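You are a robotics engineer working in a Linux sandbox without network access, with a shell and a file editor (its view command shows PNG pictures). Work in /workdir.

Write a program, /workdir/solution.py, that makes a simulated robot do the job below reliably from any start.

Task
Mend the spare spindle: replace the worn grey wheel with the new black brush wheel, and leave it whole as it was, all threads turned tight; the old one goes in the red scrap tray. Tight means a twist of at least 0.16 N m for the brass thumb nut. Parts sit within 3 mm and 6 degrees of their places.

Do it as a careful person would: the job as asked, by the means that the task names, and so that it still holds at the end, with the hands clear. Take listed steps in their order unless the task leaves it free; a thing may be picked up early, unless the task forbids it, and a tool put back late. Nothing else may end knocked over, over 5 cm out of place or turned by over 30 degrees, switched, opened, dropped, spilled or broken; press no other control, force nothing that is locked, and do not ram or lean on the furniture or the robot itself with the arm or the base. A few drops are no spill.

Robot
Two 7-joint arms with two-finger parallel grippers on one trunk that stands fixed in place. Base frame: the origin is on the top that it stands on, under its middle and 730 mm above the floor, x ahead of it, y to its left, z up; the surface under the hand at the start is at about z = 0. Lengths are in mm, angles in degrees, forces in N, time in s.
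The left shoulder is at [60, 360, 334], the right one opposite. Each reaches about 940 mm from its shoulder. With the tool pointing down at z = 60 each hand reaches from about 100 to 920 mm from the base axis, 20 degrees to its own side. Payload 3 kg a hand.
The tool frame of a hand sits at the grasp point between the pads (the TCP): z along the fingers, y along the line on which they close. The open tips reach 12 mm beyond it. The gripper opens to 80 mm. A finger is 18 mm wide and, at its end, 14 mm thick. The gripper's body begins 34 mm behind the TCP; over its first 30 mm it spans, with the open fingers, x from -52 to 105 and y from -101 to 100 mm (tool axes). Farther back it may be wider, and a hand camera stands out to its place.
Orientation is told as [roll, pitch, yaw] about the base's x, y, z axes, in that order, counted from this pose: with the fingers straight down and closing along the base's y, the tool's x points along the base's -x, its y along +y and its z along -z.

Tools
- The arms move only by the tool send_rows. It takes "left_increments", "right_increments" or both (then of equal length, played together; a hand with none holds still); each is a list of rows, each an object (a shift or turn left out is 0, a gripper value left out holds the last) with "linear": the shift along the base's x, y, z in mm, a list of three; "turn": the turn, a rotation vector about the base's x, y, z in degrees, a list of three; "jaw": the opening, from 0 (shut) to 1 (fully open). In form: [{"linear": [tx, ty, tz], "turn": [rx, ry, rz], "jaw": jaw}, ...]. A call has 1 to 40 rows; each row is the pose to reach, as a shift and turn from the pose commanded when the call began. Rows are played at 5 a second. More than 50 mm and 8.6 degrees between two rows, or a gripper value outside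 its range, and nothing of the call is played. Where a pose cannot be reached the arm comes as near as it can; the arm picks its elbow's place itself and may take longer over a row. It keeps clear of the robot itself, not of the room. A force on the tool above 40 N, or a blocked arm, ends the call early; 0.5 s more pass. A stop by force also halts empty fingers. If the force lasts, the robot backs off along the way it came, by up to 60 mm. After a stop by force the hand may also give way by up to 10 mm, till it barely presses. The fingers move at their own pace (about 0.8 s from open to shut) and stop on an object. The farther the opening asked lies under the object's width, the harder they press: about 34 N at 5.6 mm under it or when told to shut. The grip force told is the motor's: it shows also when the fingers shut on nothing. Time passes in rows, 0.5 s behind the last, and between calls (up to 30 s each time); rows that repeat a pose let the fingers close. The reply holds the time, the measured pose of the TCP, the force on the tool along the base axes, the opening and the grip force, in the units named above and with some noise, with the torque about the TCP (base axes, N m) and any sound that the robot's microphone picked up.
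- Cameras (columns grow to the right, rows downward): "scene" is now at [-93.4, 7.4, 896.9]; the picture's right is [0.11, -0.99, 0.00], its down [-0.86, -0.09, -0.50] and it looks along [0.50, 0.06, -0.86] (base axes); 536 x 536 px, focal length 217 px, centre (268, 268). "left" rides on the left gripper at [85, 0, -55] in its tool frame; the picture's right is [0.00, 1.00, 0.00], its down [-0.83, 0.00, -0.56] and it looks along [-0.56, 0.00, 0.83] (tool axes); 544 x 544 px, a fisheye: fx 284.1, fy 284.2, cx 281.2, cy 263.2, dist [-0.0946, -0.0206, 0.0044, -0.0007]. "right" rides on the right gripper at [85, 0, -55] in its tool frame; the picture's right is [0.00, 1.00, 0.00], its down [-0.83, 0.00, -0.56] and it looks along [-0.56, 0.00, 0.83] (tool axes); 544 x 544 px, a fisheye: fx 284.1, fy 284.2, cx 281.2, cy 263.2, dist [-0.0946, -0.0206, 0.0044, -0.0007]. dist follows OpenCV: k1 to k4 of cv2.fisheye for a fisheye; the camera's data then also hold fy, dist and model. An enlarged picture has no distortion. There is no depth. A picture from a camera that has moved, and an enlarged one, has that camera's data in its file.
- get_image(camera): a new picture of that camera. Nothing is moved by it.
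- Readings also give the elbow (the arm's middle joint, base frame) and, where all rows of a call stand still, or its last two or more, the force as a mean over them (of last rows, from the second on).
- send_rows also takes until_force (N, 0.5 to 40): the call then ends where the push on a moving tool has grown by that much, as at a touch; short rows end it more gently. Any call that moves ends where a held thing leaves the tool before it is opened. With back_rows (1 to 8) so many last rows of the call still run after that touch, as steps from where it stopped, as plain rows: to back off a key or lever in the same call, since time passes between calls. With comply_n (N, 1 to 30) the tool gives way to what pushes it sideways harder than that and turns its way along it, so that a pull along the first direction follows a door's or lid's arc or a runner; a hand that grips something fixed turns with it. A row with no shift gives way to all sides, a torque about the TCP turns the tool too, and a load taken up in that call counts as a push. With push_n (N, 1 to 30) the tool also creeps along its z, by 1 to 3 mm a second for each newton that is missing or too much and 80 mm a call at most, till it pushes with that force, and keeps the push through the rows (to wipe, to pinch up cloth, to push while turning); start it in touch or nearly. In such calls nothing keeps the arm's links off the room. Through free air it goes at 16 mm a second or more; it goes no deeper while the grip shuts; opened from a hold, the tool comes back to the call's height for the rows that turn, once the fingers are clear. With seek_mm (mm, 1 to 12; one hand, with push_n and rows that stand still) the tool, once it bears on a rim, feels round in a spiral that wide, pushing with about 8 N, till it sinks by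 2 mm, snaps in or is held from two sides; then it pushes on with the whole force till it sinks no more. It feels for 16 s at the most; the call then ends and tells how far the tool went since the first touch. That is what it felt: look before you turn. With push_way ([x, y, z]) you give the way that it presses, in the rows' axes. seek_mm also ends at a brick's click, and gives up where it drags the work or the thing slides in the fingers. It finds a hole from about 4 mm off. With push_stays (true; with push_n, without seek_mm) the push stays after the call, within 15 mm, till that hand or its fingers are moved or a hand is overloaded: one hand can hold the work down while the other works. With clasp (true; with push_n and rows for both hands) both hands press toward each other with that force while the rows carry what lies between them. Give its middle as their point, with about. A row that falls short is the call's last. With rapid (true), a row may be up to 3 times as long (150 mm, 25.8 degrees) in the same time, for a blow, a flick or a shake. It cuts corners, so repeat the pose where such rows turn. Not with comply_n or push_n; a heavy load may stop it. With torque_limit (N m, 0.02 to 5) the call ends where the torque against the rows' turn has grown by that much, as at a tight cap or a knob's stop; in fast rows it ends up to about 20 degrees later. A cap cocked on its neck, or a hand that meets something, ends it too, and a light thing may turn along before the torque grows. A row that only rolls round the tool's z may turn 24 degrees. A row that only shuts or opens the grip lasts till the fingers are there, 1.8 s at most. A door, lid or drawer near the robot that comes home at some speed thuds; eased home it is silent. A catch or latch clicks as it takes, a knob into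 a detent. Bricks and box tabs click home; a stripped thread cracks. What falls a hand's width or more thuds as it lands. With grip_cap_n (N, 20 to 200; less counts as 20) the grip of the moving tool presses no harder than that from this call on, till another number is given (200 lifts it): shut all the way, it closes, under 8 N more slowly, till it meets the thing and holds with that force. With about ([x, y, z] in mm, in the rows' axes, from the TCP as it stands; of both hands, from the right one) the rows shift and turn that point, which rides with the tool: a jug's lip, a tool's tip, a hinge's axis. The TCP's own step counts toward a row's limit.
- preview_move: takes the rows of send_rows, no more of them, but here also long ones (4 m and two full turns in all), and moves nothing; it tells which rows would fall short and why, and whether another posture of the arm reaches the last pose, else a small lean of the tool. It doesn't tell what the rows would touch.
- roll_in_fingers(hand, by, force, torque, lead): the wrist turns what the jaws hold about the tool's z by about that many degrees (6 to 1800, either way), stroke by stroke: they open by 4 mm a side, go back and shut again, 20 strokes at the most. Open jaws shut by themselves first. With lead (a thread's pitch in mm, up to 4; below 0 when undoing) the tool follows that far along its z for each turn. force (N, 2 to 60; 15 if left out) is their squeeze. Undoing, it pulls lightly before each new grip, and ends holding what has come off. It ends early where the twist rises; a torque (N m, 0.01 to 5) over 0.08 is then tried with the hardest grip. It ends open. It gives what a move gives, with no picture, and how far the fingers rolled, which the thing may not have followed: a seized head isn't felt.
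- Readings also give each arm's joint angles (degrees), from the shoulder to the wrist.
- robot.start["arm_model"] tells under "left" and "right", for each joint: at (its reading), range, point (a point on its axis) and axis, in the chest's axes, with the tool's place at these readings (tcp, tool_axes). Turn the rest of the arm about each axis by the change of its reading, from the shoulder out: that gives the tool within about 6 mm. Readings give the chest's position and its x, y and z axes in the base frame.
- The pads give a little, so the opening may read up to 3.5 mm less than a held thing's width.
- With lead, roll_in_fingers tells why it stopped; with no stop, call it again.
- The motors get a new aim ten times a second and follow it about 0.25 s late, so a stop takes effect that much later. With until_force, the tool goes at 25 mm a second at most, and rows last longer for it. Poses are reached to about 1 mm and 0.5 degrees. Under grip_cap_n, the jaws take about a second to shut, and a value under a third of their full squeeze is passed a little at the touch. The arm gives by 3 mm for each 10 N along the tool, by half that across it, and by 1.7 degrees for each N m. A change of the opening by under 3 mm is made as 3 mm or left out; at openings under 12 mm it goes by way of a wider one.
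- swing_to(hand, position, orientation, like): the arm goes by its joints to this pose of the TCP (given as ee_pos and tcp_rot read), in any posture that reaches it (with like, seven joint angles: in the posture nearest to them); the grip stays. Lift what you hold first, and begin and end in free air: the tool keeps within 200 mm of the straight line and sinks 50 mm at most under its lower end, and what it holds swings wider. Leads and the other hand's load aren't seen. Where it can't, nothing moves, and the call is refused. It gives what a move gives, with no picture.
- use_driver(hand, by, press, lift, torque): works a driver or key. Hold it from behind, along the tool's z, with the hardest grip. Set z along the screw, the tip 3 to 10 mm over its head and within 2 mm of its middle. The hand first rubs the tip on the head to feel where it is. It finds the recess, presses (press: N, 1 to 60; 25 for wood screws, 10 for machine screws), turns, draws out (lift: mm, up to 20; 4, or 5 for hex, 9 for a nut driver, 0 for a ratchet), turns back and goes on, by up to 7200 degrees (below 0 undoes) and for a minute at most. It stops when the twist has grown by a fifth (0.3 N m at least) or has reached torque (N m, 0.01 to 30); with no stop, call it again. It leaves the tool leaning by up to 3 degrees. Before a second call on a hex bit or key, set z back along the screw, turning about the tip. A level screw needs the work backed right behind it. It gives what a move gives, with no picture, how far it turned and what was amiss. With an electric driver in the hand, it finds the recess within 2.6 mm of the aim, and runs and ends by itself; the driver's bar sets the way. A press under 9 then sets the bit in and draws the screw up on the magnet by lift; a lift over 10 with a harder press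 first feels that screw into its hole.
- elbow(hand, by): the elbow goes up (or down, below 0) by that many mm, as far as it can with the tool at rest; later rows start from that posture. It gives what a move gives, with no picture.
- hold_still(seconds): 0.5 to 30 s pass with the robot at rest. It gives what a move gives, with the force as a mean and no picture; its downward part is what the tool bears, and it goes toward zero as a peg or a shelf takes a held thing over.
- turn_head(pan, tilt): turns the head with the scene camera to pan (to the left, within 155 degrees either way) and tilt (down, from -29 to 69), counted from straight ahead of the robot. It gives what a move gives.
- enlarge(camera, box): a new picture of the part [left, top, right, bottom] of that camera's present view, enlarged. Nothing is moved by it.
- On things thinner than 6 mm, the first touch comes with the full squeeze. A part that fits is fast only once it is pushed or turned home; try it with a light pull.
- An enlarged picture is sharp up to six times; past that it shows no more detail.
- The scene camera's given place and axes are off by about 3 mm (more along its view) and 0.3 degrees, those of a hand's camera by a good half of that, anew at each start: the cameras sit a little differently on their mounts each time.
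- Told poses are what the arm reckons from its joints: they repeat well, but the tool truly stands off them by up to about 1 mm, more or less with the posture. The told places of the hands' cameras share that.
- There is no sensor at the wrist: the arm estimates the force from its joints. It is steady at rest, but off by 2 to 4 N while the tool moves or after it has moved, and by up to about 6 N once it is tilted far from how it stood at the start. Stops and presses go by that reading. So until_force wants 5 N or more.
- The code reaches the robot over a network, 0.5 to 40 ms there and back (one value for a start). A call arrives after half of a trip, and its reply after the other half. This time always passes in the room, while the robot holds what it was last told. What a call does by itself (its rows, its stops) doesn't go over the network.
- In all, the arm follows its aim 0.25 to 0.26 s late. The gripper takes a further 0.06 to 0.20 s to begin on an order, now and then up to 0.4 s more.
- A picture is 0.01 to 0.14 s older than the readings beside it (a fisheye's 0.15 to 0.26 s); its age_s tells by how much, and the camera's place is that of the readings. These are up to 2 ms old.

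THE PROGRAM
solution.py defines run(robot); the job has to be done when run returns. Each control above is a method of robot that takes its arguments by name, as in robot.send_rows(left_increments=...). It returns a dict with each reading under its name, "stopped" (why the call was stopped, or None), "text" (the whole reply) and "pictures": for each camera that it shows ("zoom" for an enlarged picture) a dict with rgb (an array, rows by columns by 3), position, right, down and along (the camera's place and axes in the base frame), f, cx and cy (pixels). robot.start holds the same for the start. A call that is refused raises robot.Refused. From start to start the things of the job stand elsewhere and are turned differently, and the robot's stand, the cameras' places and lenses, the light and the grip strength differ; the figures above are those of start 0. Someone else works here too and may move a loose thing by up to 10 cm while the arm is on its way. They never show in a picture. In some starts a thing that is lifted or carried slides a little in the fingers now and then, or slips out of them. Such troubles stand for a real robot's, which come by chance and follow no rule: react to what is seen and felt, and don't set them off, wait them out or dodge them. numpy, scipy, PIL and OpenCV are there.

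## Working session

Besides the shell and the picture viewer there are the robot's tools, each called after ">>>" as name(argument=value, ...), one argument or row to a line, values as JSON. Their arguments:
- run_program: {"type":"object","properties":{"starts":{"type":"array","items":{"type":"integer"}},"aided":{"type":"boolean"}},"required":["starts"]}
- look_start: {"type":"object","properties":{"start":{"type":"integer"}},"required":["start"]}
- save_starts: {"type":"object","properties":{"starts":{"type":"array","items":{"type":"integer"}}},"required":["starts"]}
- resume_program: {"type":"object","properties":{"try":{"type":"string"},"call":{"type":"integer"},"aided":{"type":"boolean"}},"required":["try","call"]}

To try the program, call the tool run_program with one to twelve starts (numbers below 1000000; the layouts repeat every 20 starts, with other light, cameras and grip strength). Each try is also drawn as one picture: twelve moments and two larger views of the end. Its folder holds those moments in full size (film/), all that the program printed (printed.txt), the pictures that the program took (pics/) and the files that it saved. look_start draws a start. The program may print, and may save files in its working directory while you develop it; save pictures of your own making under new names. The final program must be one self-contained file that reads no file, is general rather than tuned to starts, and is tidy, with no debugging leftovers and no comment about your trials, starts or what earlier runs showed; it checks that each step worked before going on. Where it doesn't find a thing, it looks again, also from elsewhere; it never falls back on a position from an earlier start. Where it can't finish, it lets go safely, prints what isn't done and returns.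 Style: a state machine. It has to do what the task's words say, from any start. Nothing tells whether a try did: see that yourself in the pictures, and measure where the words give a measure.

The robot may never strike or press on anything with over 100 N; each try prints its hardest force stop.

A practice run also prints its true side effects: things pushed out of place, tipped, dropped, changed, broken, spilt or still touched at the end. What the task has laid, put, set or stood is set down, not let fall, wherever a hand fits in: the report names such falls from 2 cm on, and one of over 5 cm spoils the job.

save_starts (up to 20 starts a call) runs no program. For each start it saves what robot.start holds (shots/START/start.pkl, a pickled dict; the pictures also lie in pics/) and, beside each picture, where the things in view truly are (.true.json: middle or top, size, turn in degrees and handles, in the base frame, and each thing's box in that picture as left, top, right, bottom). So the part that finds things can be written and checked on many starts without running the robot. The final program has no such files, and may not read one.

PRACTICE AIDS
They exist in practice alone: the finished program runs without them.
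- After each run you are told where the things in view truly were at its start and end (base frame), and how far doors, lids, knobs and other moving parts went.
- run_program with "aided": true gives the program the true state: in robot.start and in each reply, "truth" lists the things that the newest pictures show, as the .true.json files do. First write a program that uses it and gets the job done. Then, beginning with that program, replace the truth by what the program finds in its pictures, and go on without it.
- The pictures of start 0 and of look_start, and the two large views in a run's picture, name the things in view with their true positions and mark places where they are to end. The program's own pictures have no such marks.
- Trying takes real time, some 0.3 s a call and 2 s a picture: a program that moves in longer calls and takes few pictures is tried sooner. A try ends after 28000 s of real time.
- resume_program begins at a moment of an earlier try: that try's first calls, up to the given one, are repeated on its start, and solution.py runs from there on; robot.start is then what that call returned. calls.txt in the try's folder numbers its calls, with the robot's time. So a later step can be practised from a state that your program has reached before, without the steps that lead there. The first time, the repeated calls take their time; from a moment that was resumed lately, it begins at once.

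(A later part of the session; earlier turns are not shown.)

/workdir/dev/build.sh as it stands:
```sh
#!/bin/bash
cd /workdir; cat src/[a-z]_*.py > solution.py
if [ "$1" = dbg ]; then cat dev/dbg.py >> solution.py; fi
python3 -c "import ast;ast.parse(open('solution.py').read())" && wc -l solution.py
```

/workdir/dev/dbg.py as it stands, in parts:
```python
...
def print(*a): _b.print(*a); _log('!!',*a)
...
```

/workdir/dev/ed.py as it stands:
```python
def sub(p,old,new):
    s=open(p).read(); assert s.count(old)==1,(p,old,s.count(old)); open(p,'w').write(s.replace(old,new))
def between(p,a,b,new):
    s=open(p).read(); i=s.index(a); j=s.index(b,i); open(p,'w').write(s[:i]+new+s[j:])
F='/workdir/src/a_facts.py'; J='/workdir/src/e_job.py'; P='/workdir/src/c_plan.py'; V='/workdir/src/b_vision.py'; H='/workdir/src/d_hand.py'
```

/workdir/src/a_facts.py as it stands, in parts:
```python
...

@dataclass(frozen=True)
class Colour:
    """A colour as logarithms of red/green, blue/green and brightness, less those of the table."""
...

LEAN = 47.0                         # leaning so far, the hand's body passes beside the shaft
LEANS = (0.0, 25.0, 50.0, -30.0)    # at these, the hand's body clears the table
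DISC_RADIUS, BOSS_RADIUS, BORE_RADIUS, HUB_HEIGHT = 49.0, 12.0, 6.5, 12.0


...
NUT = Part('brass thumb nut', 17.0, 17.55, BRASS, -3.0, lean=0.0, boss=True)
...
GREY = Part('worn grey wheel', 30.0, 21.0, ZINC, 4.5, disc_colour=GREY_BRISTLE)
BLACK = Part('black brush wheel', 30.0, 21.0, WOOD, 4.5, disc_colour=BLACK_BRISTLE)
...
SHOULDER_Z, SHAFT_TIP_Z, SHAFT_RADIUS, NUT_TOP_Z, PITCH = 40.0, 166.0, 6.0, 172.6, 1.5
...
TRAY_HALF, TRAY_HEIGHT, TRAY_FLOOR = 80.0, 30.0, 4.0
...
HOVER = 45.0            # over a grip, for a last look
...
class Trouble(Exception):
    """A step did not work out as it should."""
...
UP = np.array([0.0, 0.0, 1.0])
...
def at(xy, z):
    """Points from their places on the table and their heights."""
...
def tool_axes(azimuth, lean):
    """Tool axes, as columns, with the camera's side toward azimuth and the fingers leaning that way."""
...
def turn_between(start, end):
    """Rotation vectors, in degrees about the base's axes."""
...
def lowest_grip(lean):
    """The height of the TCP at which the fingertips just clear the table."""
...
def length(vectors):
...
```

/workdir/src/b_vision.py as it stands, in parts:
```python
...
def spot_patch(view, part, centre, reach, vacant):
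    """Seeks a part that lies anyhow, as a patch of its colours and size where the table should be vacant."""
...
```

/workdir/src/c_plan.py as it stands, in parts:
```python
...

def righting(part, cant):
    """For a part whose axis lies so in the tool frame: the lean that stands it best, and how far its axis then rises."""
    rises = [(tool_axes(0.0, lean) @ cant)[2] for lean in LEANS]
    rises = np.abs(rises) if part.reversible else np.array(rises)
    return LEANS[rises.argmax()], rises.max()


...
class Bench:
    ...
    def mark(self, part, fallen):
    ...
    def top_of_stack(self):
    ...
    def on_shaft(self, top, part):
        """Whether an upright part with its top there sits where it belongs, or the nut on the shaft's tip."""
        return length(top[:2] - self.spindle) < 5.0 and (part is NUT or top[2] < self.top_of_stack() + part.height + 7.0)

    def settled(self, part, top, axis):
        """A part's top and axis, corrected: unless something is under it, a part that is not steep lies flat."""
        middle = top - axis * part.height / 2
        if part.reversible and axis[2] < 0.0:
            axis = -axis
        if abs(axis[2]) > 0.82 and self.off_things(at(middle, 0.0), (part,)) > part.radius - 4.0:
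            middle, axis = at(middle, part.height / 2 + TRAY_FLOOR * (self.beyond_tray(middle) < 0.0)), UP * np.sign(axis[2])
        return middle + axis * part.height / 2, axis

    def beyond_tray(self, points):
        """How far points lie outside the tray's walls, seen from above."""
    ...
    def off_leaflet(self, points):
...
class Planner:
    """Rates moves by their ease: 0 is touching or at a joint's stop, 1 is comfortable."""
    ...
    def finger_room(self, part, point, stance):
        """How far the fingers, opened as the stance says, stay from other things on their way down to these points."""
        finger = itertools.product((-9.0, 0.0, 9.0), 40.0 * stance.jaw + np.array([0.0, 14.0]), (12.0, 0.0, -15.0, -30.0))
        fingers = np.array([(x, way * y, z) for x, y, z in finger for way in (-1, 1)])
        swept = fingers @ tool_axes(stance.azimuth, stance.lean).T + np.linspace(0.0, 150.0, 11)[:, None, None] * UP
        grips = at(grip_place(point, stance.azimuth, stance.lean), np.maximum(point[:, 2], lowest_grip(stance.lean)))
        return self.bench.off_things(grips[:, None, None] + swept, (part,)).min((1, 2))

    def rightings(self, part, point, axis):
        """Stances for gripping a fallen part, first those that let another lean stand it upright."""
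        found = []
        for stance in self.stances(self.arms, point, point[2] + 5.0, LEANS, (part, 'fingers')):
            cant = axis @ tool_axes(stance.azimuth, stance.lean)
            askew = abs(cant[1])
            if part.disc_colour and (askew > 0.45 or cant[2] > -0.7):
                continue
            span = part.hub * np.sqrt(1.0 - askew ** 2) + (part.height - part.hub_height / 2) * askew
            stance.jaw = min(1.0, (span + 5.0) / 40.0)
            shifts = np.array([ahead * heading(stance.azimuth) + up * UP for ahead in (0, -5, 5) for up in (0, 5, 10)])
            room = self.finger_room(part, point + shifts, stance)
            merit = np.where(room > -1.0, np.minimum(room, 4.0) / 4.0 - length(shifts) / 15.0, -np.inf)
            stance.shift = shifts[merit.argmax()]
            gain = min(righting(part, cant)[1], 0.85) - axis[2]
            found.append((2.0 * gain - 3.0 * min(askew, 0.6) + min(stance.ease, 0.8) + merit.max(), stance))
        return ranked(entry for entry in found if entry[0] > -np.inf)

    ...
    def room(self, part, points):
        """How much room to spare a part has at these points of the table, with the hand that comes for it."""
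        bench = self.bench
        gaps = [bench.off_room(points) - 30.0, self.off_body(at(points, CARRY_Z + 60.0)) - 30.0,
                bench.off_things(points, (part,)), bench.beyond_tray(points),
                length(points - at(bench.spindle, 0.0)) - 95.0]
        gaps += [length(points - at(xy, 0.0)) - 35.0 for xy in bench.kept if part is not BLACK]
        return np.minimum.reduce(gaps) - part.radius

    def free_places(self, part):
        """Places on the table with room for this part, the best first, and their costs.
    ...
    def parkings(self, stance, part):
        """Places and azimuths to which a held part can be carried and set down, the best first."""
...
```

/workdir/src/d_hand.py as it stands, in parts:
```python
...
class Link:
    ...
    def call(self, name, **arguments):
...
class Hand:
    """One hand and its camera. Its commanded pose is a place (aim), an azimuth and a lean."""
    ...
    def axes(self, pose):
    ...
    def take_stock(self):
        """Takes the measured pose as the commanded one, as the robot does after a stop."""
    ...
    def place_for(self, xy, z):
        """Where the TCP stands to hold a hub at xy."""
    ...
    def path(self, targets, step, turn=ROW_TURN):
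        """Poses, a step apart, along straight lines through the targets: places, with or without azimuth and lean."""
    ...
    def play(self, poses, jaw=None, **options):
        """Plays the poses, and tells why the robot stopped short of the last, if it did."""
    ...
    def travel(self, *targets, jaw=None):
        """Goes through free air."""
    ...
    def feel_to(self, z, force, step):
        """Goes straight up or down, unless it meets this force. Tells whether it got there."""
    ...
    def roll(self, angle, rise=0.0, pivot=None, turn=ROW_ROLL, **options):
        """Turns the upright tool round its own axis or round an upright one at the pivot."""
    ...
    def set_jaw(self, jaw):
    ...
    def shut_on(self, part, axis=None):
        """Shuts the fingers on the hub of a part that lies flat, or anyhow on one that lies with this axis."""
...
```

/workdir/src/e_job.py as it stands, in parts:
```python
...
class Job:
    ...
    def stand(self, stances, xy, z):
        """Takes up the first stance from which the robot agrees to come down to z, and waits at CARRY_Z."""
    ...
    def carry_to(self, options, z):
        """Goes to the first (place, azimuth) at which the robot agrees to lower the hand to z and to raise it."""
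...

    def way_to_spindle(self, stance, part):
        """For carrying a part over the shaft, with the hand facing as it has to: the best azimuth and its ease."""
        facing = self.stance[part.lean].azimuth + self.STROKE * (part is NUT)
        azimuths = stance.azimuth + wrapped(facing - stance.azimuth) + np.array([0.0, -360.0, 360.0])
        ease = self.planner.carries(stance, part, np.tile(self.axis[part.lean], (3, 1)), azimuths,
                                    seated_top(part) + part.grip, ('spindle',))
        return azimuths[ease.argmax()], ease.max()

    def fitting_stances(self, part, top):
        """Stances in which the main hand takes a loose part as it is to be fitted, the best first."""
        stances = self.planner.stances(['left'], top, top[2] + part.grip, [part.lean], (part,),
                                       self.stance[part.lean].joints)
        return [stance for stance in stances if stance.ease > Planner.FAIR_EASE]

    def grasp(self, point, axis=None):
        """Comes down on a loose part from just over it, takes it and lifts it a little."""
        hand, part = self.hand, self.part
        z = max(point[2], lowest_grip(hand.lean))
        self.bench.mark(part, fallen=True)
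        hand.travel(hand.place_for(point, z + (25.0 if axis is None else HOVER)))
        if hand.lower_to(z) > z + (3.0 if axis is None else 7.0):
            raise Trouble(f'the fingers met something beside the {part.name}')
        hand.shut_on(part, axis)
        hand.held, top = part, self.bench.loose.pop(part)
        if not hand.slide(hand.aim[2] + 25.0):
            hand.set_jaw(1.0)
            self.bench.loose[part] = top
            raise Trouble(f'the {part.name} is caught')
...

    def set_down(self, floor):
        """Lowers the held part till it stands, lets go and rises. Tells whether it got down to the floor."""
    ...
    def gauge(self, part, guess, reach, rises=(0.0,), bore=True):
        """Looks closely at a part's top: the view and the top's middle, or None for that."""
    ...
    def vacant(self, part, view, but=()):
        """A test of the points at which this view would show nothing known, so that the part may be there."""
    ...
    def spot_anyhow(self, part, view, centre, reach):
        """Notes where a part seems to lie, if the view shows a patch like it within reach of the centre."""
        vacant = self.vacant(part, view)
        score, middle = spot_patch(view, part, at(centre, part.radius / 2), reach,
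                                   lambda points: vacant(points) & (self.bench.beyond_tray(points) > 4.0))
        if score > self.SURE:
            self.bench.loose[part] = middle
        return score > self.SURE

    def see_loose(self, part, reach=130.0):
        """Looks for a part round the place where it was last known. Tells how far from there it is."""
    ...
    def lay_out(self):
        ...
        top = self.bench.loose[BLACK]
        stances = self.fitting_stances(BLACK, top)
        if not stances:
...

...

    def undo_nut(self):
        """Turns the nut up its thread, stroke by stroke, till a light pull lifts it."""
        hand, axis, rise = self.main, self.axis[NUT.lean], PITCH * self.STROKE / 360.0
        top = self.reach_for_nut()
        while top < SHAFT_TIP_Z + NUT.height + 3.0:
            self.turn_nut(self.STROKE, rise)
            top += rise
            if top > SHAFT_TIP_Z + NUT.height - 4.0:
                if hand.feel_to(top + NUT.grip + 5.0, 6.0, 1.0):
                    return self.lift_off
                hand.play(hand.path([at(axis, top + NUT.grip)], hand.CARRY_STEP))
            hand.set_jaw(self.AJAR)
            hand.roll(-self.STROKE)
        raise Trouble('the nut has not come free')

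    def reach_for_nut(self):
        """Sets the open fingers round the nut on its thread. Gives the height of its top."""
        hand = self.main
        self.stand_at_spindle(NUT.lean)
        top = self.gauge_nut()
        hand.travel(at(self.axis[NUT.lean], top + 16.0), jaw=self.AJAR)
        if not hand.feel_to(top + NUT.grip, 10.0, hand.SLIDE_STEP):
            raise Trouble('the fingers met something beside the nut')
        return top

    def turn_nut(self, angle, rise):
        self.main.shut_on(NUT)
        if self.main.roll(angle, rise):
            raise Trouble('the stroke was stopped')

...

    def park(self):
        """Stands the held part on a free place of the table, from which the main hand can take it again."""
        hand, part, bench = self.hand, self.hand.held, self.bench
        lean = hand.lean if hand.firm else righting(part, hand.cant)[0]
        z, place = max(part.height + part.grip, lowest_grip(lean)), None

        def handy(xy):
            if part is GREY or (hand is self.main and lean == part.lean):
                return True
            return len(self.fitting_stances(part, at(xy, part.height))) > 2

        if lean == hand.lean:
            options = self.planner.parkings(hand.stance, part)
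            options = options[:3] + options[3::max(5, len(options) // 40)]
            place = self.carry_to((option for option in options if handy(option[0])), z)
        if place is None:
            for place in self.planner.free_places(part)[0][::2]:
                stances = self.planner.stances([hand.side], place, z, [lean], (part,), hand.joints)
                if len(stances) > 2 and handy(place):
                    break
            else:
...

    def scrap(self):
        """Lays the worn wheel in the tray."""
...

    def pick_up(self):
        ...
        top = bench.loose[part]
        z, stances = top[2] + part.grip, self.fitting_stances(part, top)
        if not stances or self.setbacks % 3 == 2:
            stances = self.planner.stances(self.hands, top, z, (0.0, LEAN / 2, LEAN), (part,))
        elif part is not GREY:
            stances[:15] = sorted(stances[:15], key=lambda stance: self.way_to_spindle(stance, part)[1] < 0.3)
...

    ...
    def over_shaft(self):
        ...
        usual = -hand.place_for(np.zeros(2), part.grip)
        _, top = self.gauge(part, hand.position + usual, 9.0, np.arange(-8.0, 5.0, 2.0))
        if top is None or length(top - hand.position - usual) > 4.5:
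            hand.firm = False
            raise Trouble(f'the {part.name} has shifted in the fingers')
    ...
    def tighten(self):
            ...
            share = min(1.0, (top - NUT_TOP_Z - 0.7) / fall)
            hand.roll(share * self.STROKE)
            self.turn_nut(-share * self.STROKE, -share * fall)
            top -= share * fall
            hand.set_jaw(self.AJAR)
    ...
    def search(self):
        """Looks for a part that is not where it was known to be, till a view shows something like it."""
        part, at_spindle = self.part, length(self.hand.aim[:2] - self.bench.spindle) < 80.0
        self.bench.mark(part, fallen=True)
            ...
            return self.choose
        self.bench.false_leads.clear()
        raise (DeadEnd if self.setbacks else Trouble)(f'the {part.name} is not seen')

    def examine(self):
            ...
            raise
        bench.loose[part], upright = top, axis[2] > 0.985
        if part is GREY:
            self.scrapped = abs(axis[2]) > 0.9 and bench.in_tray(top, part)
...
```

```bash
cd /workdir && awk '/== undo_nut brass thumb nut t=48/,/== recover brass thumb nut t=132/' runs/029_start226/log.txt | tail -22 | cut -c1-220; echo; awk '/== undo_nut brass thumb nut t=165/,/== recover brass thumb nut t=232/' runs/029_start226/log.txt | cut -c1-200 | head -48;  awk '/== undo_nut brass thumb nut t=370/,/== park/' runs/029_start226/log.txt | cut -c1-200
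```

```text
  #72 101s send l  p [234.3, -194.7, 174.8] F [-3.0, 0.9, 0.7] w 35.7 ff 33.7  
  #73 102s send l  p [235.0, -195.0, 174.3] F [-0.1, -0.2, -0.2] w 51.7 ff 0.1  
  #74 105s send l  p [235.3, -194.9, 174.3] F [0.7, -1.2, -1.4] w 51.7 ff 0.0  
  #75 106s send l  p [234.9, -195.0, 174.3] F [-0.4, -0.8, -0.6] w 35.7 ff 34.0  
  #76 110s send l  p [234.6, -194.8, 175.4] F [-2.0, -1.0, -0.8] w 35.7 ff 33.6  
  #77 111s send l  p [234.6, -194.7, 175.4] F [-1.6, -0.6, -0.7] w 51.7 ff 0.0  
  #78 114s send l  p [234.7, -195.0, 175.7] F [-0.7, -0.6, 0.6] w 51.7 ff 0.1  
  #79 115s send l  p [234.7, -194.9, 175.5] F [-2.0, -0.2, 0.4] w 35.7 ff 34.0  
  #80 118s send l  p [234.6, -194.8, 176.8] F [-1.6, -0.9, 0.4] w 35.7 ff 34.2  
  #81 119s send l {'until_force': 6.0} p [234.6, -194.8, 176.8] F [-1.2, -0.8, -0.5] w 35.7 ff 33.9  stopped in row 4 (left hand): the force on the tool changed by as much as was asked; the commanded pose now lies on the
  #82 120s send l  p [234.6, -194.8, 176.8] F [-1.0, -1.0, 0.0] w 35.7 ff 33.8  
  #83 121s send l  p [234.7, -194.8, 176.8] F [-0.8, -1.1, 0.2] w 51.7 ff 0.0  
  #84 124s send l  p [235.3, -194.9, 177.5] F [0.1, -1.0, 0.0] w 51.7 ff 0.1  
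  #85 125s send l  p [234.8, -195.0, 177.4] F [0.3, -1.0, -0.5] w 35.7 ff 34.2  
  #86 128s send l  p [234.9, -194.5, 177.8] F [0.1, -0.7, 0.1] w 35.7 ff 33.5  
  #87 129s send l {'until_force': 6.0} p [235.0, -195.3, 183.4] F [0.0, -1.2, -0.6] w 35.7 ff 33.3  
== lift_off brass thumb nut t=129 call 87
  #88 130s send l {'until_force': 14.0} p [234.9, -195.1, 186.0] F [-0.8, -0.8, -0.9] w 35.7 ff 33.6  
== park brass thumb nut t=130 call 88
  #90 132s send l  p [284.5, -146.5, 199.8] F [-1.2, -1.2, 0.5] w 80.2 ff 0.2  
!! park: forced slip brass thumb nut r 46
== recover brass thumb nut t=132 call 90

== undo_nut brass thumb nut t=165 call 119
  #121 170s send l  p [316.3, -154.2, 340.6] F [-1.4, -0.2, -1.0] w 80.2 ff 0.1  
  #122 176s swin l  p [228.4, -190.5, 340.0] F [-0.4, -1.4, -0.3] w 80.2 ff 0.0 ('q', [62, 5, 12, 112, -1, 64, -196], 'dq', 12) 
  #124 177s send l  p [228.2, -190.4, 219.7] F [0.3, 0.1, 0.1] w 80.2 ff 0.1  
    gauge_top #126 brass thumb nut 0.92 [ 235.2 -194.8  181.7] err [ 0.2  0.2 -0.3] tilt 0 0.1s
  #127 180s send l  p [234.4, -195.4, 197.9] F [-0.5, -0.7, 0.1] w 52.1 ff 0.0  
  #128 181s send l {'until_force': 10.0} p [234.9, -195.2, 178.0] F [-0.3, -0.4, 2.1] w 52.1 ff 0.0  
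  #129 182s send l  p [234.8, -195.3, 178.4] F [-0.2, 0.5, 1.3] w 35.7 ff 33.9  
  #130 184s send l  p [235.3, -194.4, 179.6] F [-0.2, 0.7, 0.7] w 35.3 ff 33.9  stops so far: 1, the hardest at 40 N | stopped in row 8 (left hand): the force on the tool passed its limit at 40 N (the
!! undo_nut: the stroke was stopped
== recover brass thumb nut t=184 call 130
  #131 185s send l  p [235.3, -194.4, 179.6] F [0.4, 0.1, 0.5] w 51.3 ff 0.0  
  #132 187s send l {'until_force': 14.0} p [234.9, -194.8, 209.8] F [-0.8, -0.4, -0.3] w 51.3 ff 0.1  
  #133 188s send l  p [234.6, -194.2, 219.6] F [-0.8, -1.3, -0.5] w 51.3 ff 0.1  
!! TRUTH brass thumb nut [235.0, -195.0, 174.0] tilt 0 [165.0, 182.0] hand [ 234.6 -194.2  219.6]
== undo_nut brass thumb nut t=188 call 134
  #136 189s send l  p [235.4, -194.2, 340.1] F [-1.0, 0.2, -0.2] w 51.3 ff 0.0  
  #137 192s swin l  p [410.6, -49.6, 500.1] F [0.3, -1.6, 0.9] w 51.3 ff 0.1 ('q', [72, -16, -16, 118, -22, 60, -130], 'dq', 3) 
  #138 194s swin l  p [227.8, -190.4, 339.9] F [0.0, -0.4, 0.1] w 51.3 ff 0.0 ('q', [76, 4, -3, 112, 0, 64, -197], 'dq', 3) 
  #140 195s send l  p [228.1, -190.8, 219.4] F [-1.4, -1.4, 0.3] w 80.2 ff 0.1  
    gauge_top #142 brass thumb nut 0.89 [ 234.9 -195.   182. ] err [-0.1 -0.   0. ] tilt 0 0.1s
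  #143 197s send l  p [235.1, -195.4, 198.6] F [-0.3, -0.8, 1.3] w 52.1 ff 0.1  
  #144 198s send l {'until_force': 10.0} p [234.6, -195.2, 179.0] F [0.8, -0.9, 0.4] w 52.1 ff 0.1  
  #145 200s send l  p [234.6, -195.2, 179.1] F [1.1, -0.9, 0.5] w 35.3 ff 33.9  
  #146 202s send l  p [235.0, -194.7, 179.7] F [-0.8, 0.2, 1.1] w 35.7 ff 33.6  
  #147 204s send l {'until_force': 6.0} p [235.0, -194.7, 179.7] F [-1.5, 0.1, 1.1] w 35.3 ff 33.7  stops so far: 1, the hardest at 40 N | stopped in row 3 (left hand): the force on the tool changed b
  #148 204s send l  p [235.0, -194.7, 179.7] F [-1.2, -0.1, 1.0] w 35.3 ff 33.6  
  #149 206s send l  p [235.0, -194.7, 179.6] F [-1.3, 0.1, 1.2] w 52.4 ff 0.0  
  #150 208s send l  p [234.5, -194.8, 179.9] F [-1.0, 0.1, -0.2] w 52.4 ff 0.0  
  #151 210s send l  p [234.7, -194.8, 180.0] F [-0.3, 0.0, -0.4] w 35.3 ff 34.4  
  #152 213s send l  p [234.7, -194.8, 181.0] F [0.8, 0.4, 0.7] w 35.7 ff 34.6  
  #153 214s send l {'until_force': 6.0} p [234.7, -194.8, 181.0] F [0.0, -0.3, 0.6] w 35.3 ff 33.7  stops so far: 1, the hardest at 40 N | stopped in row 3 (left hand): the force on the tool changed b
  #154 214s send l  p [234.7, -194.8, 181.0] F [0.3, -0.4, 0.6] w 35.3 ff 33.7  
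  #155 216s send l  p [234.7, -194.8, 181.0] F [0.1, -0.5, 0.9] w 51.7 ff 0.1  
  #156 218s send l  p [234.4, -194.7, 181.2] F [-0.1, -0.4, -1.2] w 51.7 ff 0.1  
  #157 220s send l  p [234.7, -194.8, 181.4] F [0.3, -1.4, -0.1] w 35.3 ff 34.7  
  #158 223s send l  p [235.2, -194.8, 183.1] F [3.2, 2.1, -0.3] w 35.7 ff 33.6  
  #159 224s send l {'until_force': 6.0} p [235.2, -194.8, 183.1] F [0.3, 1.4, -0.8] w 35.3 ff 34.0  stops so far: 1, the hardest at 40 N | stopped in row 4 (left hand): the force on the tool changed b
  #160 225s send l  p [235.2, -194.8, 183.1] F [0.3, 2.1, 1.7] w 35.3 ff 33.9  
  #161 226s send l  p [234.9, -194.7, 181.9] F [-0.2, -0.5, 0.4] w 52.4 ff 0.1  
  #162 229s send l  p [234.7, -195.4, 182.0] F [-0.8, -1.2, 0.0] w 52.4 ff 0.0  
  #163 230s send l  p [234.7, -195.5, 182.1] F [1.2, -4.3, 1.5] w 35.3 ff 33.5  
  #164 232s send l  p [234.5, -195.0, 182.8] F [0.0, -0.4, 1.4] w 34.6 ff 33.8  stops so far: 2, the hardest at 40 N | stopped in row 8 (left hand): the force on the tool passed its limit at 40 N (the
!! undo_nut: the stroke was stopped
== recover brass thumb nut t=232 call 164
== undo_nut brass thumb nut t=370 call 266
  #268 372s send l  p [234.7, -195.1, 340.5] F [-1.1, -0.9, 0.3] w 68.4 ff 0.1  
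  #269 372s swin l  p [227.6, -190.5, 340.3] F [0.2, -1.5, -0.6] w 68.4 ff 0.1 ('q', [65, 4, 8, 112, -1, 63, -196], 'dq', 8) 
  #271 374s send l  p [227.9, -190.8, 219.9] F [-0.1, -0.3, 0.0] w 80.2 ff 0.1  
    gauge_top #273 brass thumb nut 0.91 [ 235.  -195.   181.8] err [-0.  -0.  -0.2] tilt 0 0.1s
  #274 376s send l  p [234.9, -195.0, 198.0] F [0.2, -1.3, -0.5] w 52.1 ff 0.0  
  #275 377s send l {'until_force': 10.0} p [234.5, -195.1, 179.1] F [0.8, -1.3, 0.7] w 52.1 ff 0.0  
  #276 379s send l  p [234.5, -195.1, 179.2] F [0.6, -1.2, 0.8] w 35.3 ff 34.2  
  #277 382s send l  p [235.0, -195.1, 179.6] F [-0.6, -0.4, 0.2] w 35.3 ff 33.3  
  #278 383s send l {'until_force': 6.0} p [234.7, -195.3, 184.5] F [-0.4, 0.1, 0.3] w 35.3 ff 34.2  
== lift_off brass thumb nut t=383 call 278
  #279 384s send l {'until_force': 14.0} p [234.7, -195.1, 185.8] F [0.3, 0.6, 0.6] w 35.3 ff 34.1  
== park brass thumb nut t=384 call 279
```

```bash
cd /workdir && sed -n '124,131p' runs/029_start226/calls.txt | cut -c1-200; cat dev/x_probe.py | head -40
```

```text
124 177.4 s send_rows
125 178.4 s hold_still
126 178.4 s enlarge
127 179.7 s send_rows
128 181.0 s send_rows
129 182.3 s send_rows
130 184.2 s send_rows
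131 185.1 s send_rows

# ======== probe ========
class Probe(Job):
    def sight_shaft(self):
        for cam in ('left','right'):
            w=self.overview(cam); list(self.tiles(cam,w))
        for place in ([450.,20.],[400.,0.],[480.,60.],[520.,120.],[250.,40.]):
            place=np.array(place); st=self.planner.stances(['left'],place,16.0,[52.0],(),tilt=-87.0)
            _b.print(place,len(st),len(self.planner.stances(['left'],place,16.0,[52.0],())),len(self.planner.stances(['left'],place,16.0,[47.0],(),tilt=-72.0)))
            if st: break
        _b.print(place,len(st))
        self.stand(st,place,16.0); hand=self.hand; hand.travel(hand.place_for(place,70.)); hand.set_jaw(0.45)
        for lean in (47,50,53,56,60,0,-25,-29,-33,-37):
            hand.travel((at(hand.aim,70.),hand.azimuth,lean)); hand.travel(at(hand.aim,45.))
            hand.feel_to(5.0,6.0,1.5); _b.print(lean,'z %.1f'%hand.position[2],'tips %.1f'%(lowest_grip(lean)-1.5))
            hand.travel(at(hand.aim,70.))
        return None
def run(robot):
    j=_J[0]=Probe(robot); j.now=''
    try: j.run()
    except Exception: _b.print(_tb.format_exc()[-900:]); _log(_tb.format_exc())
```

```bash
cd /workdir && cat > solution.py <<'E'
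import numpy as np
def run(robot):
    def S(rows,tag,**k):
        r=robot.send_rows(left_increments=rows,**k)
        print(tag,r['left_ee_pos'],r['left_tcp_rot'],'F',r['left_ft_force'],'T',r['left_torque'],'w',r['left_width'],(r['stopped'] or '')[:60], [l for l in r['text'].split('\n') if 'sound' in l or 'hear' in l])
        return r
    r=S([{'jaw':0.0}]*2,'shut'); z0=r['left_ee_pos'][2]
    def pull():
        r=S([{'linear':[0,0,1.0*i]} for i in range(1,6)],' pull',until_force=6.0)
        if not r['stopped']: return True
        S([{'linear':[0,0,z0-r['left_ee_pos'][2]]}],' back')
    if pull(): return
    for k in range(6):
        r=S([{'turn':[0,0,22.5*i]} for i in (1,2)],'turn%d'%k)
        if pull(): return
E
```

```text
(no output)
```

>>> resume_program(
  try="029_start226",
  call=128,
  aided=true,
)

```text
start 226: the program ran to its end; ended at 190 s after 8 calls; force stops 0; side effects: spindle nut is still touched; picture: runs/030_start226/film.png
truly, at the start (base frame, mm): black brush wheel middle [307.0, -368.0, 15.0], turned 52.0 degrees; brown brush wheel middle [235.0, -195.0, 85.0], turned -90.0 degrees; calico mop middle [235.0, -195.0, 131.0], turned -90.0 degrees; clamp flange middle [235.0, -195.0, 151.0], turned -90.0 degrees; brass thumb nut middle [235.0, -195.0, 164.0], turned -90.0 degrees; worn grey wheel middle [235.0, -195.0, 55.0], turned -90.0 degrees; spindle scrap top [325.0, 135.0, 4.0], turned -90.0 degrees; leaflet middle [553.0, -374.0, 133.0], turned -90.0 degrees
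truly, at the end (base frame, mm): black brush wheel middle [307.0, -368.0, 15.0], turned 52.0 degrees; brown brush wheel middle [235.0, -195.0, 85.0], turned -90.0 degrees; calico mop middle [235.0, -195.0, 131.0], turned -90.0 degrees; clamp flange middle [235.0, -195.0, 151.0], turned -90.0 degrees; brass thumb nut middle [235.0, -195.0, 179.0], turned -43.0 degrees; worn grey wheel middle [235.0, -195.0, 55.0], turned -90.0 degrees; spindle scrap top [325.0, 135.0, 4.0], turned -90.0 degrees; leaflet middle [553.0, -374.0, 133.0], turned -90.0 degrees; red scrap tray middle [325.0, 135.0, 15.0], turned -90.0 degrees
shut [234.9, -195.5, 178.4] [0.1, -0.1, 89.8] F [-0.2, 0.5, 1.3] T [0.06, 0.04, 0.08] w 35.7  []
 pull [234.9, -195.5, 178.4] [0.1, -0.1, 89.8] F [-0.3, 0.6, 1.3] T [0.09, 0.05, 0.08] w 35.7 stopped in row 3 (left hand): the force on the tool changed  []
 back [234.9, -195.5, 178.4] [0.1, -0.1, 89.8] F [-0.2, 0.4, 1.2] T [0.07, 0.04, 0.1] w 35.7  []
turn0 [235.1, -195.1, 178.4] [-0.1, 0.1, 135.1] F [-1.1, -1.4, -0.1] T [0.15, 0.02, -0.18] w 35.0  []
 pull [235.2, -194.9, 178.3] [-0.1, 0.1, 135.0] F [-0.1, -1.2, 0.8] T [0.13, -0.08, -0.07] w 35.0 stopped in row 4 (left hand): the force on the tool changed  []
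 back [235.1, -195.0, 178.3] [-0.1, 0.1, 135.0] F [0.1, -1.2, 0.7] T [0.15, -0.07, -0.05] w 34.6  []
turn1 [235.1, -195.3, 178.3] [-0.1, 0.0, -180.0] F [0.8, -1.4, 0.1] T [0.07, 0.06, -0.05] w 34.6  []
 pull [234.8, -195.0, 183.4] [-0.1, 0.0, 179.9] F [0.0, -1.4, -0.8] T [0.01, 0.09, -0.18] w 34.6  []
```

```bash
cd /workdir && cat > solution.py <<'E'
import numpy as np
def run(robot):
    def show(r,tag):
        print(tag,r['left_ee_pos'],r['left_tcp_rot'],'F',r['left_ft_force'],'T',r['left_torque'],'w',r['left_width'],(r['stopped'] or '')[:160], [l for l in r['text'].split('\n') if 'sound' in l or 'hear' in l or 'roll' in l])
    def S(rows,tag,**k):
        r=robot.send_rows(left_increments=rows,**k); show(r,tag); return r
    r=S([{'jaw':0.0}]*2,'shut'); z0=r['left_ee_pos'][2]
    for k in range(12):
        r=S([{'turn':[0,0,22.5],'linear':[0,0,0.094]}],'turn%d'%k)
        t=robot.get_image(camera='left')['truth']; t=t['things'] if isinstance(t,dict) else t
        print([(x['centre'],x['yaw'],x['tilt']) for x in t if 'nut' in x['name']])
    r=S([{'linear':[0,0,1.0*i]} for i in range(1,6)],' pull',until_force=6.0)
E
```

```text
(no output)
```

>>> resume_program(
  try="029_start226",
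  call=128,
  aided=true,
)

```text
start 226: the program ran to its end; ended at 193 s after 26 calls; force stops 0; side effects: spindle nut is still touched; picture: runs/031_start226/film.png
truly, at the start (base frame, mm): black brush wheel middle [307.0, -368.0, 15.0], turned 52.0 degrees; brown brush wheel middle [235.0, -195.0, 85.0], turned -90.0 degrees; calico mop middle [235.0, -195.0, 131.0], turned -90.0 degrees; clamp flange middle [235.0, -195.0, 151.0], turned -90.0 degrees; brass thumb nut middle [235.0, -195.0, 164.0], turned -90.0 degrees; worn grey wheel middle [235.0, -195.0, 55.0], turned -90.0 degrees; spindle scrap top [325.0, 135.0, 4.0], turned -90.0 degrees; leaflet middle [553.0, -374.0, 133.0], turned -90.0 degrees
truly, at the end (base frame, mm): black brush wheel middle [307.0, -368.0, 15.0], turned 52.0 degrees; brown brush wheel middle [235.0, -195.0, 85.0], turned -90.0 degrees; calico mop middle [235.0, -195.0, 131.0], turned -90.0 degrees; clamp flange middle [235.0, -195.0, 151.0], turned -90.0 degrees; brass thumb nut middle [235.0, -195.0, 179.0], turned -87.0 degrees; worn grey wheel middle [235.0, -195.0, 55.0], turned -90.0 degrees; spindle scrap top [325.0, 135.0, 4.0], turned -90.0 degrees; leaflet middle [553.0, -374.0, 133.0], turned -90.0 degrees; red scrap tray middle [325.0, 135.0, 15.0], turned -90.0 degrees
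shut [234.9, -195.5, 178.4] [0.1, -0.1, 89.8] F [-0.2, 0.5, 1.3] T [0.06, 0.04, 0.08] w 35.7  []
turn0 [234.8, -194.9, 178.5] [0.0, -0.1, 111.8] F [0.4, -0.3, 0.2] T [-0.04, 0.09, -0.58] w 35.0  []
[([235.0, -195.0, 174.0], -87.0, 0)]
turn1 [234.7, -194.8, 178.5] [0.0, -0.1, 135.3] F [0.3, -0.9, 0.0] T [0.13, -0.07, 0.09] w 35.0  []
[([235.0, -195.0, 174.0], -87.0, 0)]
turn2 [234.8, -194.9, 178.6] [0.0, -0.2, 157.4] F [-0.4, -0.2, -0.1] T [0.05, 0.06, -0.31] w 35.7  []
[([235.0, -195.0, 174.0], -87.0, 0)]
turn3 [234.9, -194.8, 178.7] [0.0, 0.2, 179.5] F [-0.6, -0.6, 1.2] T [-0.02, 0.05, -0.43] w 35.7  []
[([235.0, -195.0, 174.0], -87.0, 0)]
turn4 [234.5, -194.9, 178.5] [0.0, 0.0, -158.3] F [0.4, 0.6, 0.3] T [-0.11, 0.24, -0.6] w 35.0  []
[([235.0, -195.0, 174.0], -87.0, 0)]
turn5 [234.8, -194.7, 178.4] [0.0, -0.2, -134.7] F [-1.2, 1.5, -0.8] T [0.06, 0.03, -0.07] w 35.0  []
[([235.0, -195.0, 174.0], -87.0, 0)]
turn6 [234.7, -194.9, 179.3] [0.1, 0.1, -112.7] F [1.5, 1.5, 0.3] T [-0.02, 0.24, -0.27] w 35.7  []
[([235.0, -195.0, 174.0], -87.0, 0)]
turn7 [234.7, -195.1, 179.3] [0.0, 0.0, -90.5] F [0.4, -0.9, -0.1] T [0.07, 0.03, -0.32] w 35.7  []
[([235.0, -195.0, 174.0], -87.0, 0)]
turn8 [234.9, -195.3, 179.2] [0.0, -0.1, -68.4] F [0.1, -0.6, -0.8] T [0.04, 0.07, -0.55] w 35.0  []
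[([235.0, -195.0, 174.0], -87.0, 0)]
turn9 [235.1, -195.2, 179.3] [0.0, 0.0, -44.8] F [-0.1, -0.6, -0.4] T [0.01, 0.03, 0.07] w 34.6  []
[([235.0, -195.0, 174.0], -87.0, 0)]
turn10 [235.6, -195.3, 179.5] [0.0, -0.2, -22.7] F [0.4, -0.1, 0.9] T [0.13, -0.03, -0.16] w 35.3  []
[([235.0, -195.0, 174.0], -87.0, 0)]
turn11 [234.6, -194.9, 180.5] [0.0, -0.1, -0.5] F [0.7, -0.6, 0.6] T [0.11, 0.05, -0.38] w 35.7  []
[([235.0, -195.0, 174.0], -87.0, 0)]
 pull [235.0, -195.3, 185.6] [-0.1, -0.1, 0.0] F [-0.5, -0.6, -1.0] T [0.03, 0.05, -0.12] w 35.3  []
```

```bash
cd /workdir && cat > solution.py <<'E'
import numpy as np
def run(robot):
    def show(r,tag):
        print(tag,r['left_ee_pos'],r['left_tcp_rot'],'F',r['left_ft_force'],'T',r['left_torque'],'w',r['left_width'],(r['stopped'] or '')[:60], [l for l in r['text'].split('\n') if 'sound' in l or 'hear' in l or 'roll' in l])
    def S(rows,tag,**k):
        r=robot.send_rows(left_increments=rows,**k); show(r,tag); return r
    r=S([{'jaw':0.0}]*2,'shut'); z0=r['left_ee_pos'][2]
    for k in range(8):
        r=S([{'linear':[0,0,1.0]}]*3,'up%d'%k)
        if r['left_ft_force'][2]<-22: break
E
```

```text
(no output)
```

>>> resume_program(
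  try="029_start226",
  call=128,
  aided=true,
)

```text
start 226: the program ran to its end; ended at 192 s after 9 calls; force stops 0; side effects: spindle nut is still touched; picture: runs/032_start226/film.png
truly, at the start (base frame, mm): black brush wheel middle [307.0, -368.0, 15.0], turned 52.0 degrees; brown brush wheel middle [235.0, -195.0, 85.0], turned -90.0 degrees; calico mop middle [235.0, -195.0, 131.0], turned -90.0 degrees; clamp flange middle [235.0, -195.0, 151.0], turned -90.0 degrees; brass thumb nut middle [235.0, -195.0, 164.0], turned -90.0 degrees; worn grey wheel middle [235.0, -195.0, 55.0], turned -90.0 degrees; spindle scrap top [325.0, 135.0, 4.0], turned -90.0 degrees; leaflet middle [553.0, -374.0, 133.0], turned -90.0 degrees
truly, at the end (base frame, mm): black brush wheel middle [307.0, -368.0, 15.0], turned 52.0 degrees; brown brush wheel middle [235.0, -195.0, 85.0], turned -90.0 degrees; calico mop middle [235.0, -195.0, 131.0], turned -90.0 degrees; clamp flange middle [235.0, -195.0, 151.0], turned -90.0 degrees; brass thumb nut middle [235.0, -195.0, 182.0], turned -89.0 degrees; worn grey wheel middle [235.0, -195.0, 55.0], turned -90.0 degrees; spindle scrap top [325.0, 135.0, 4.0], turned -90.0 degrees; leaflet middle [553.0, -374.0, 133.0], turned -90.0 degrees; red scrap tray middle [325.0, 135.0, 15.0], turned -90.0 degrees
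shut [234.9, -195.5, 178.4] [0.1, -0.1, 89.8] F [-0.2, 0.5, 1.3] T [0.06, 0.04, 0.08] w 35.7  []
up0 [234.8, -195.5, 179.4] [0.1, -0.1, 89.8] F [0.0, 0.2, 0.9] T [0.0, 0.13, -0.07] w 35.7  []
up1 [234.6, -195.0, 181.4] [0.1, -0.1, 89.8] F [-1.3, -0.9, -0.1] T [0.36, 0.03, -0.06] w 35.7  []
up2 [234.6, -195.0, 182.1] [0.1, -0.1, 89.8] F [-1.7, -0.8, 0.0] T [0.19, -0.01, -0.03] w 35.7  []
up3 [234.4, -195.1, 183.6] [0.1, -0.1, 89.8] F [-0.9, -1.0, -0.5] T [0.18, 0.03, -0.12] w 35.7  []
up4 [234.6, -195.0, 184.3] [0.1, -0.1, 89.8] F [-0.6, -1.2, -1.0] T [0.1, 0.08, -0.08] w 35.7  []
up5 [234.5, -194.8, 185.1] [0.1, -0.1, 89.8] F [-1.1, -0.2, -1.3] T [0.08, -0.01, -0.15] w 35.7  []
up6 [234.4, -195.1, 186.4] [0.1, -0.1, 89.8] F [-1.2, -1.0, -2.4] T [0.23, -0.01, -0.07] w 35.7  []
up7 [234.7, -195.1, 187.2] [0.1, -0.1, 89.8] F [-1.2, -1.3, -1.7] T [0.18, -0.12, -0.03] w 35.7  []
```

```bash
cd /workdir && cp -r src dev/src_029 && python3 - <<'E'
exec(open('dev/ed.py').read())
# leaflet margin
sub(J,'''        vacant = self.vacant(part, view)
        score, middle = spot_patch(view, part, at(centre, part.radius / 2), reach,
                                   lambda points: vacant(points) & (self.bench.beyond_tray(points) > 4.0))
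        if score > self.SURE:
            self.bench.loose[part] = middle
''','''        bench, vacant = self.bench, self.vacant(part, view)

        def bare(points):
            return vacant(points) & (bench.beyond_tray(points) > 4.0) & (bench.off_leaflet(points) > 15.0)

        score, middle = spot_patch(view, part, at(centre, part.radius / 2), reach, bare)
        if score > self.SURE:
            bench.loose[part] = middle
''')
# slid part
sub(J,'''        _, top = self.gauge(part, hand.position + usual, 9.0, np.arange(-8.0, 5.0, 2.0))
        if top is None or length(top - hand.position - usual) > 4.5:
''','''        _, top = self.gauge(part, hand.position + usual, 10.0, np.arange(-10.0, 5.0, 2.0))
        if top is None or length((top - hand.position - usual) / [5.0, 5.0, 9.0]) > 1.0:
''')
between(P,'def righting(part, cant):','@dataclass\nclass Bench','''def righting(part, cant, leans=LEANS):
    """For a part whose axis lies so in the tool frame: the lean that stands it best, and how high the axis rises."""
    rises = [(tool_axes(0.0, lean) @ cant)[2] for lean in leans]
    rises = np.abs(rises) if part.reversible else np.array(rises)
    return leans[rises.argmax()], rises.max()


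''')
between(J,'    def park(self):','    def scrap(self):','''    def park(self):
        """Stands the held part on a free place of the table, from which the main hand can take it again."""
        hand, part, bench = self.hand, self.hand.held, self.bench
        lean = hand.lean if hand.firm else righting(part, hand.cant, (hand.lean, *LEANS))[0]
        for later_leans in ((part.lean,), PLAIN_LEANS):
            place = self.carry_to_free_place(lean, later_leans)
            if place is not None:
                break
        else:
            raise Trouble(f'no free place for the {part.name} is in reach')
        if not self.set_down(0.0):
            bench.taken.append(place)
            raise Trouble('something lies on the place')
        bench.loose[part] = at(place, part.height)
        if hand.firm:
            self.see_loose(part)
        bench.mark(part, fallen=not hand.firm)
        return self.choose

''')
sub(J,'''    def way_to_spindle(self, stance, part):
''','''    def carry_to_free_place(self, lean, later_leans):
        """Brings the held part, at this lean, over a place where the main hand can take it at one of the others."""
        hand, part = self.hand, self.hand.held
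        z = max(part.height + part.grip, lowest_grip(lean))

        def handy(xy):
            if part is GREY or (hand is self.main and lean in later_leans):
                return True
            return len(self.main_stances(part, at(xy, part.height), later_leans)) > 2

        if lean == hand.lean:
            options = self.planner.parkings(hand.stance, part)
            options = options[:3] + options[3::max(5, len(options) // 40)]
            place = self.carry_to((option for option in options if handy(option[0])), z)
            if place is not None:
                return place
        for place in self.planner.free_places(part)[0][::2]:
            stances = self.planner.stances([hand.side], place, z, [lean], (part,), hand.joints)
            if len(stances) > 2 and handy(place):
                hand.way_out = self.stand(stances, place, z).place
                hand.travel(hand.place_for(place, z + 2.0 * HOVER))
                return place
        return None

    def way_to_spindle(self, stance, part):
''')
between(J,'    def fitting_stances(self, part, top):','    def grasp(self','''    def main_stances(self, part, top, leans):
        """Stances in which the main hand takes a loose part with ease, the best first."""
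        stances = self.planner.stances(['left'], top, top[2] + part.grip, leans, (part,),
                                       self.stance[part.lean].joints)
        return [stance for stance in stances if stance.ease > Planner.FAIR_EASE]

''')
sub(J,"stances = self.fitting_stances(BLACK, top)","stances = self.main_stances(BLACK, top, [BLACK.lean])")
sub(J,'''        z, stances = top[2] + part.grip, self.fitting_stances(part, top)
        if not stances or self.setbacks % 3 == 2:
            stances = self.planner.stances(self.hands, top, z, (0.0, LEAN / 2, LEAN), (part,))
''','''        z, stances = top[2] + part.grip, self.main_stances(part, top, [part.lean])
        if not stances or self.setbacks % 3 == 2:
            stances = self.planner.stances(self.hands, top, z, PLAIN_LEANS, (part,))
            if not self.setbacks:
                stances.sort(key=lambda stance: stance.side != self.main.side or stance.ease < Planner.FAIR_EASE)
''')
sub(F,'''LEAN = 47.0                         # leaning so far, the hand's body passes beside the shaft
LEANS = (0.0, 25.0, 50.0, -30.0)    # at these, the hand's body clears the table
''','''LEAN = 47.0                         # leaning so far, the hand's body passes beside the shaft
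PLAIN_LEANS = (0.0, LEAN / 2, LEAN)     # for a part that lies flat
LEANS = (0.0, 25.0, 50.0, -30.0)    # for one that has fallen; the hand's body still clears the table
''')
sub(P,'''            found.append((2.0 * gain - 3.0 * min(askew, 0.6) + min(stance.ease, 0.8) + merit.max(), stance))
''','''            handy = min(stance.ease, 0.8) + 0.4 * (stance.side == 'left')
            found.append((2.0 * gain - 3.0 * min(askew, 0.6) + handy + merit.max(), stance))
''')
sub(P,"for xy in bench.kept if part is not BLACK]","for xy in bench.kept if BLACK in bench.loose.keys() - {part}]")
# nut
between(J,'    def undo_nut(self):','    def reach_for_nut(self):','''    def undo_nut(self):
        """Turns the nut up its thread, stroke by stroke, till a light pull lifts it."""
        hand, rise = self.main, PITCH * self.STROKE / 360.0
        top = self.reach_for_nut()
        while top < SHAFT_TIP_Z + NUT.height + 3.0:
            hand.shut_on(NUT)
            if self.nut_lifts(top):
                return self.lift_off
            self.turn_nut(self.STROKE, rise)
            top += rise
            if self.nut_lifts(top):
                return self.lift_off
            hand.set_jaw(self.AJAR)
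            hand.roll(-self.STROKE)
        raise Trouble('the nut has not come free')

    def nut_lifts(self, top):
        """Whether the gripped nut, with its top at this height, is near the shaft's end and follows a light pull."""
        if top < SHAFT_TIP_Z + NUT.height - 3.0:
            return False
        hand, grip = self.main, at(self.axis[NUT.lean], top + NUT.grip)
        hand.play(hand.path([grip + 1.5 * UP], hand.SLIDE_STEP) * 3)
        if hand.feel_to(grip[2] + 6.0, 6.0, 1.0):
            return True
        hand.play(hand.path([grip], hand.SLIDE_STEP))
        return False

''')
sub(J,'''        self.main.shut_on(NUT)
        if self.main.roll(angle, rise):''','''        if self.main.roll(angle, rise):''')
sub(J,'''            hand.roll(share * self.STROKE)
            self.turn_nut(''','''            hand.roll(share * self.STROKE)
            hand.shut_on(NUT)
            self.turn_nut(''')
sub(J,"length(self.hand.aim[:2] - self.bench.spindle) < 80.0","length(self.hand.aim[:2] - self.bench.spindle) < 120.0")
sub(J,'''        bench.loose[part], upright = top, axis[2] > 0.985
''','''        bench.false_leads.clear()
        bench.loose[part], upright = top, axis[2] > 0.985
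''')
E
grep -n 'fitting_stances' src/*.py dev/*.py | head; dev/build.sh dbg; awk 'length>120{print FILENAME":"FNR": "length}' src/*.py
```

```text
dev/e_job_old.py:143:    def fitting_stances(self, part, top):
dev/e_job_old.py:312:        stances = self.fitting_stances(BLACK, top)
dev/e_job_old.py:388:                if len(self.fitting_stances(part, at(place, part.height))) > 2:
dev/e_job_old.py:399:                if stances and (part is GREY or self.fitting_stances(part, at(place, part.height))):
dev/e_job_old.py:441:        z, stances = top[2] + part.grip, self.fitting_stances(part, top)
1920 solution.py
src/c_plan.py:138: 121
src/c_plan.py:146: 125
src/c_plan.py:319: 122
```

```bash
cd /workdir && python3 - <<'E'
exec(open('dev/ed.py').read())
sub(P,'''        return length(top[:2] - self.spindle) < 5.0 and (part is NUT or top[2] < self.top_of_stack() + part.height + 7.0)
''','''        down = top[2] < self.top_of_stack() + part.height + 7.0
        return length(top[:2] - self.spindle) < 5.0 and (down or part is NUT)
''')
sub(P,'''            middle, axis = at(middle, part.height / 2 + TRAY_FLOOR * (self.beyond_tray(middle) < 0.0)), UP * np.sign(axis[2])
''','''            floor = TRAY_FLOOR if self.beyond_tray(middle) < 0.0 else 0.0
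            middle, axis = at(middle, floor + part.height / 2), UP * np.sign(axis[2])
''')
sub(P,'''        finger = itertools.product((-9.0, 0.0, 9.0), 40.0 * stance.jaw + np.array([0.0, 14.0]), (12.0, 0.0, -15.0, -30.0))
''','''        pad = 40.0 * stance.jaw
        finger = itertools.product((-9.0, 0.0, 9.0), (pad, pad + 14.0), (12.0, 0.0, -15.0, -30.0))
''')
E
cat > dev/x_slip3.py <<'E'

# ======== forced slips at random times after a lift ========
CHANCE=0.3; MAXN=4
_play=Hand.play; _S=dict(n=0,dice=None,due=None,lift=False)
def _slipping(self,poses,jaw=None,**options):
    j=_J[0]; part=self.held; now=self.link.readings['clock']
    if self is j.hand and not part: _S['lift']=False; _S['due']=None
    if part and not _S['lift']:
        if _S['dice'] is None: _S['dice']=np.random.default_rng(int(abs(j.bench.spindle[0]*1e6))%100000)
        _S['lift']=True; d=_S['dice']
        _S['due']=now+d.uniform(0.5,11) if d.random()<CHANCE and _S['n']<MAXN and j.now!='finish' else None
    if part and jaw is None and _S['due'] is not None and 'push_n' not in options and length(turn_between(self.aim_tool,self.axes(self.pose)))<0.5:
        k=max(0,int((_S['due']-now)/0.2))
        if k<min(len(poses),36):
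            poses=poses[:k+4]
            rows=[{'linear':(p[:3]-self.aim).tolist(),'turn':turn_between(self.aim_tool,self.axes(p)).tolist()} for p in poses]; rows[k]['jaw']=min(1.0,(self.width+9.0)/80)
            r=self.link.call('send_rows',**{self.side+'_increments':rows},**options)
            self.held=None; self.azimuth=poses[-1][3]; self.take_stock(); _S['n']+=1; _S['due']=None
            raise Trouble('forced slip %s r %.0f z %.0f'%(part.name,length(poses[k][:2]-j.bench.spindle),poses[k][2]))
    return _play(self,poses,jaw,**options)
Hand.play=_slipping
E
dev/build.sh dbg; cat dev/x_slip3.py >> solution.py; awk 'length>120{print FILENAME":"FNR": "length}' src/*.py
```

```text
1923 solution.py
```

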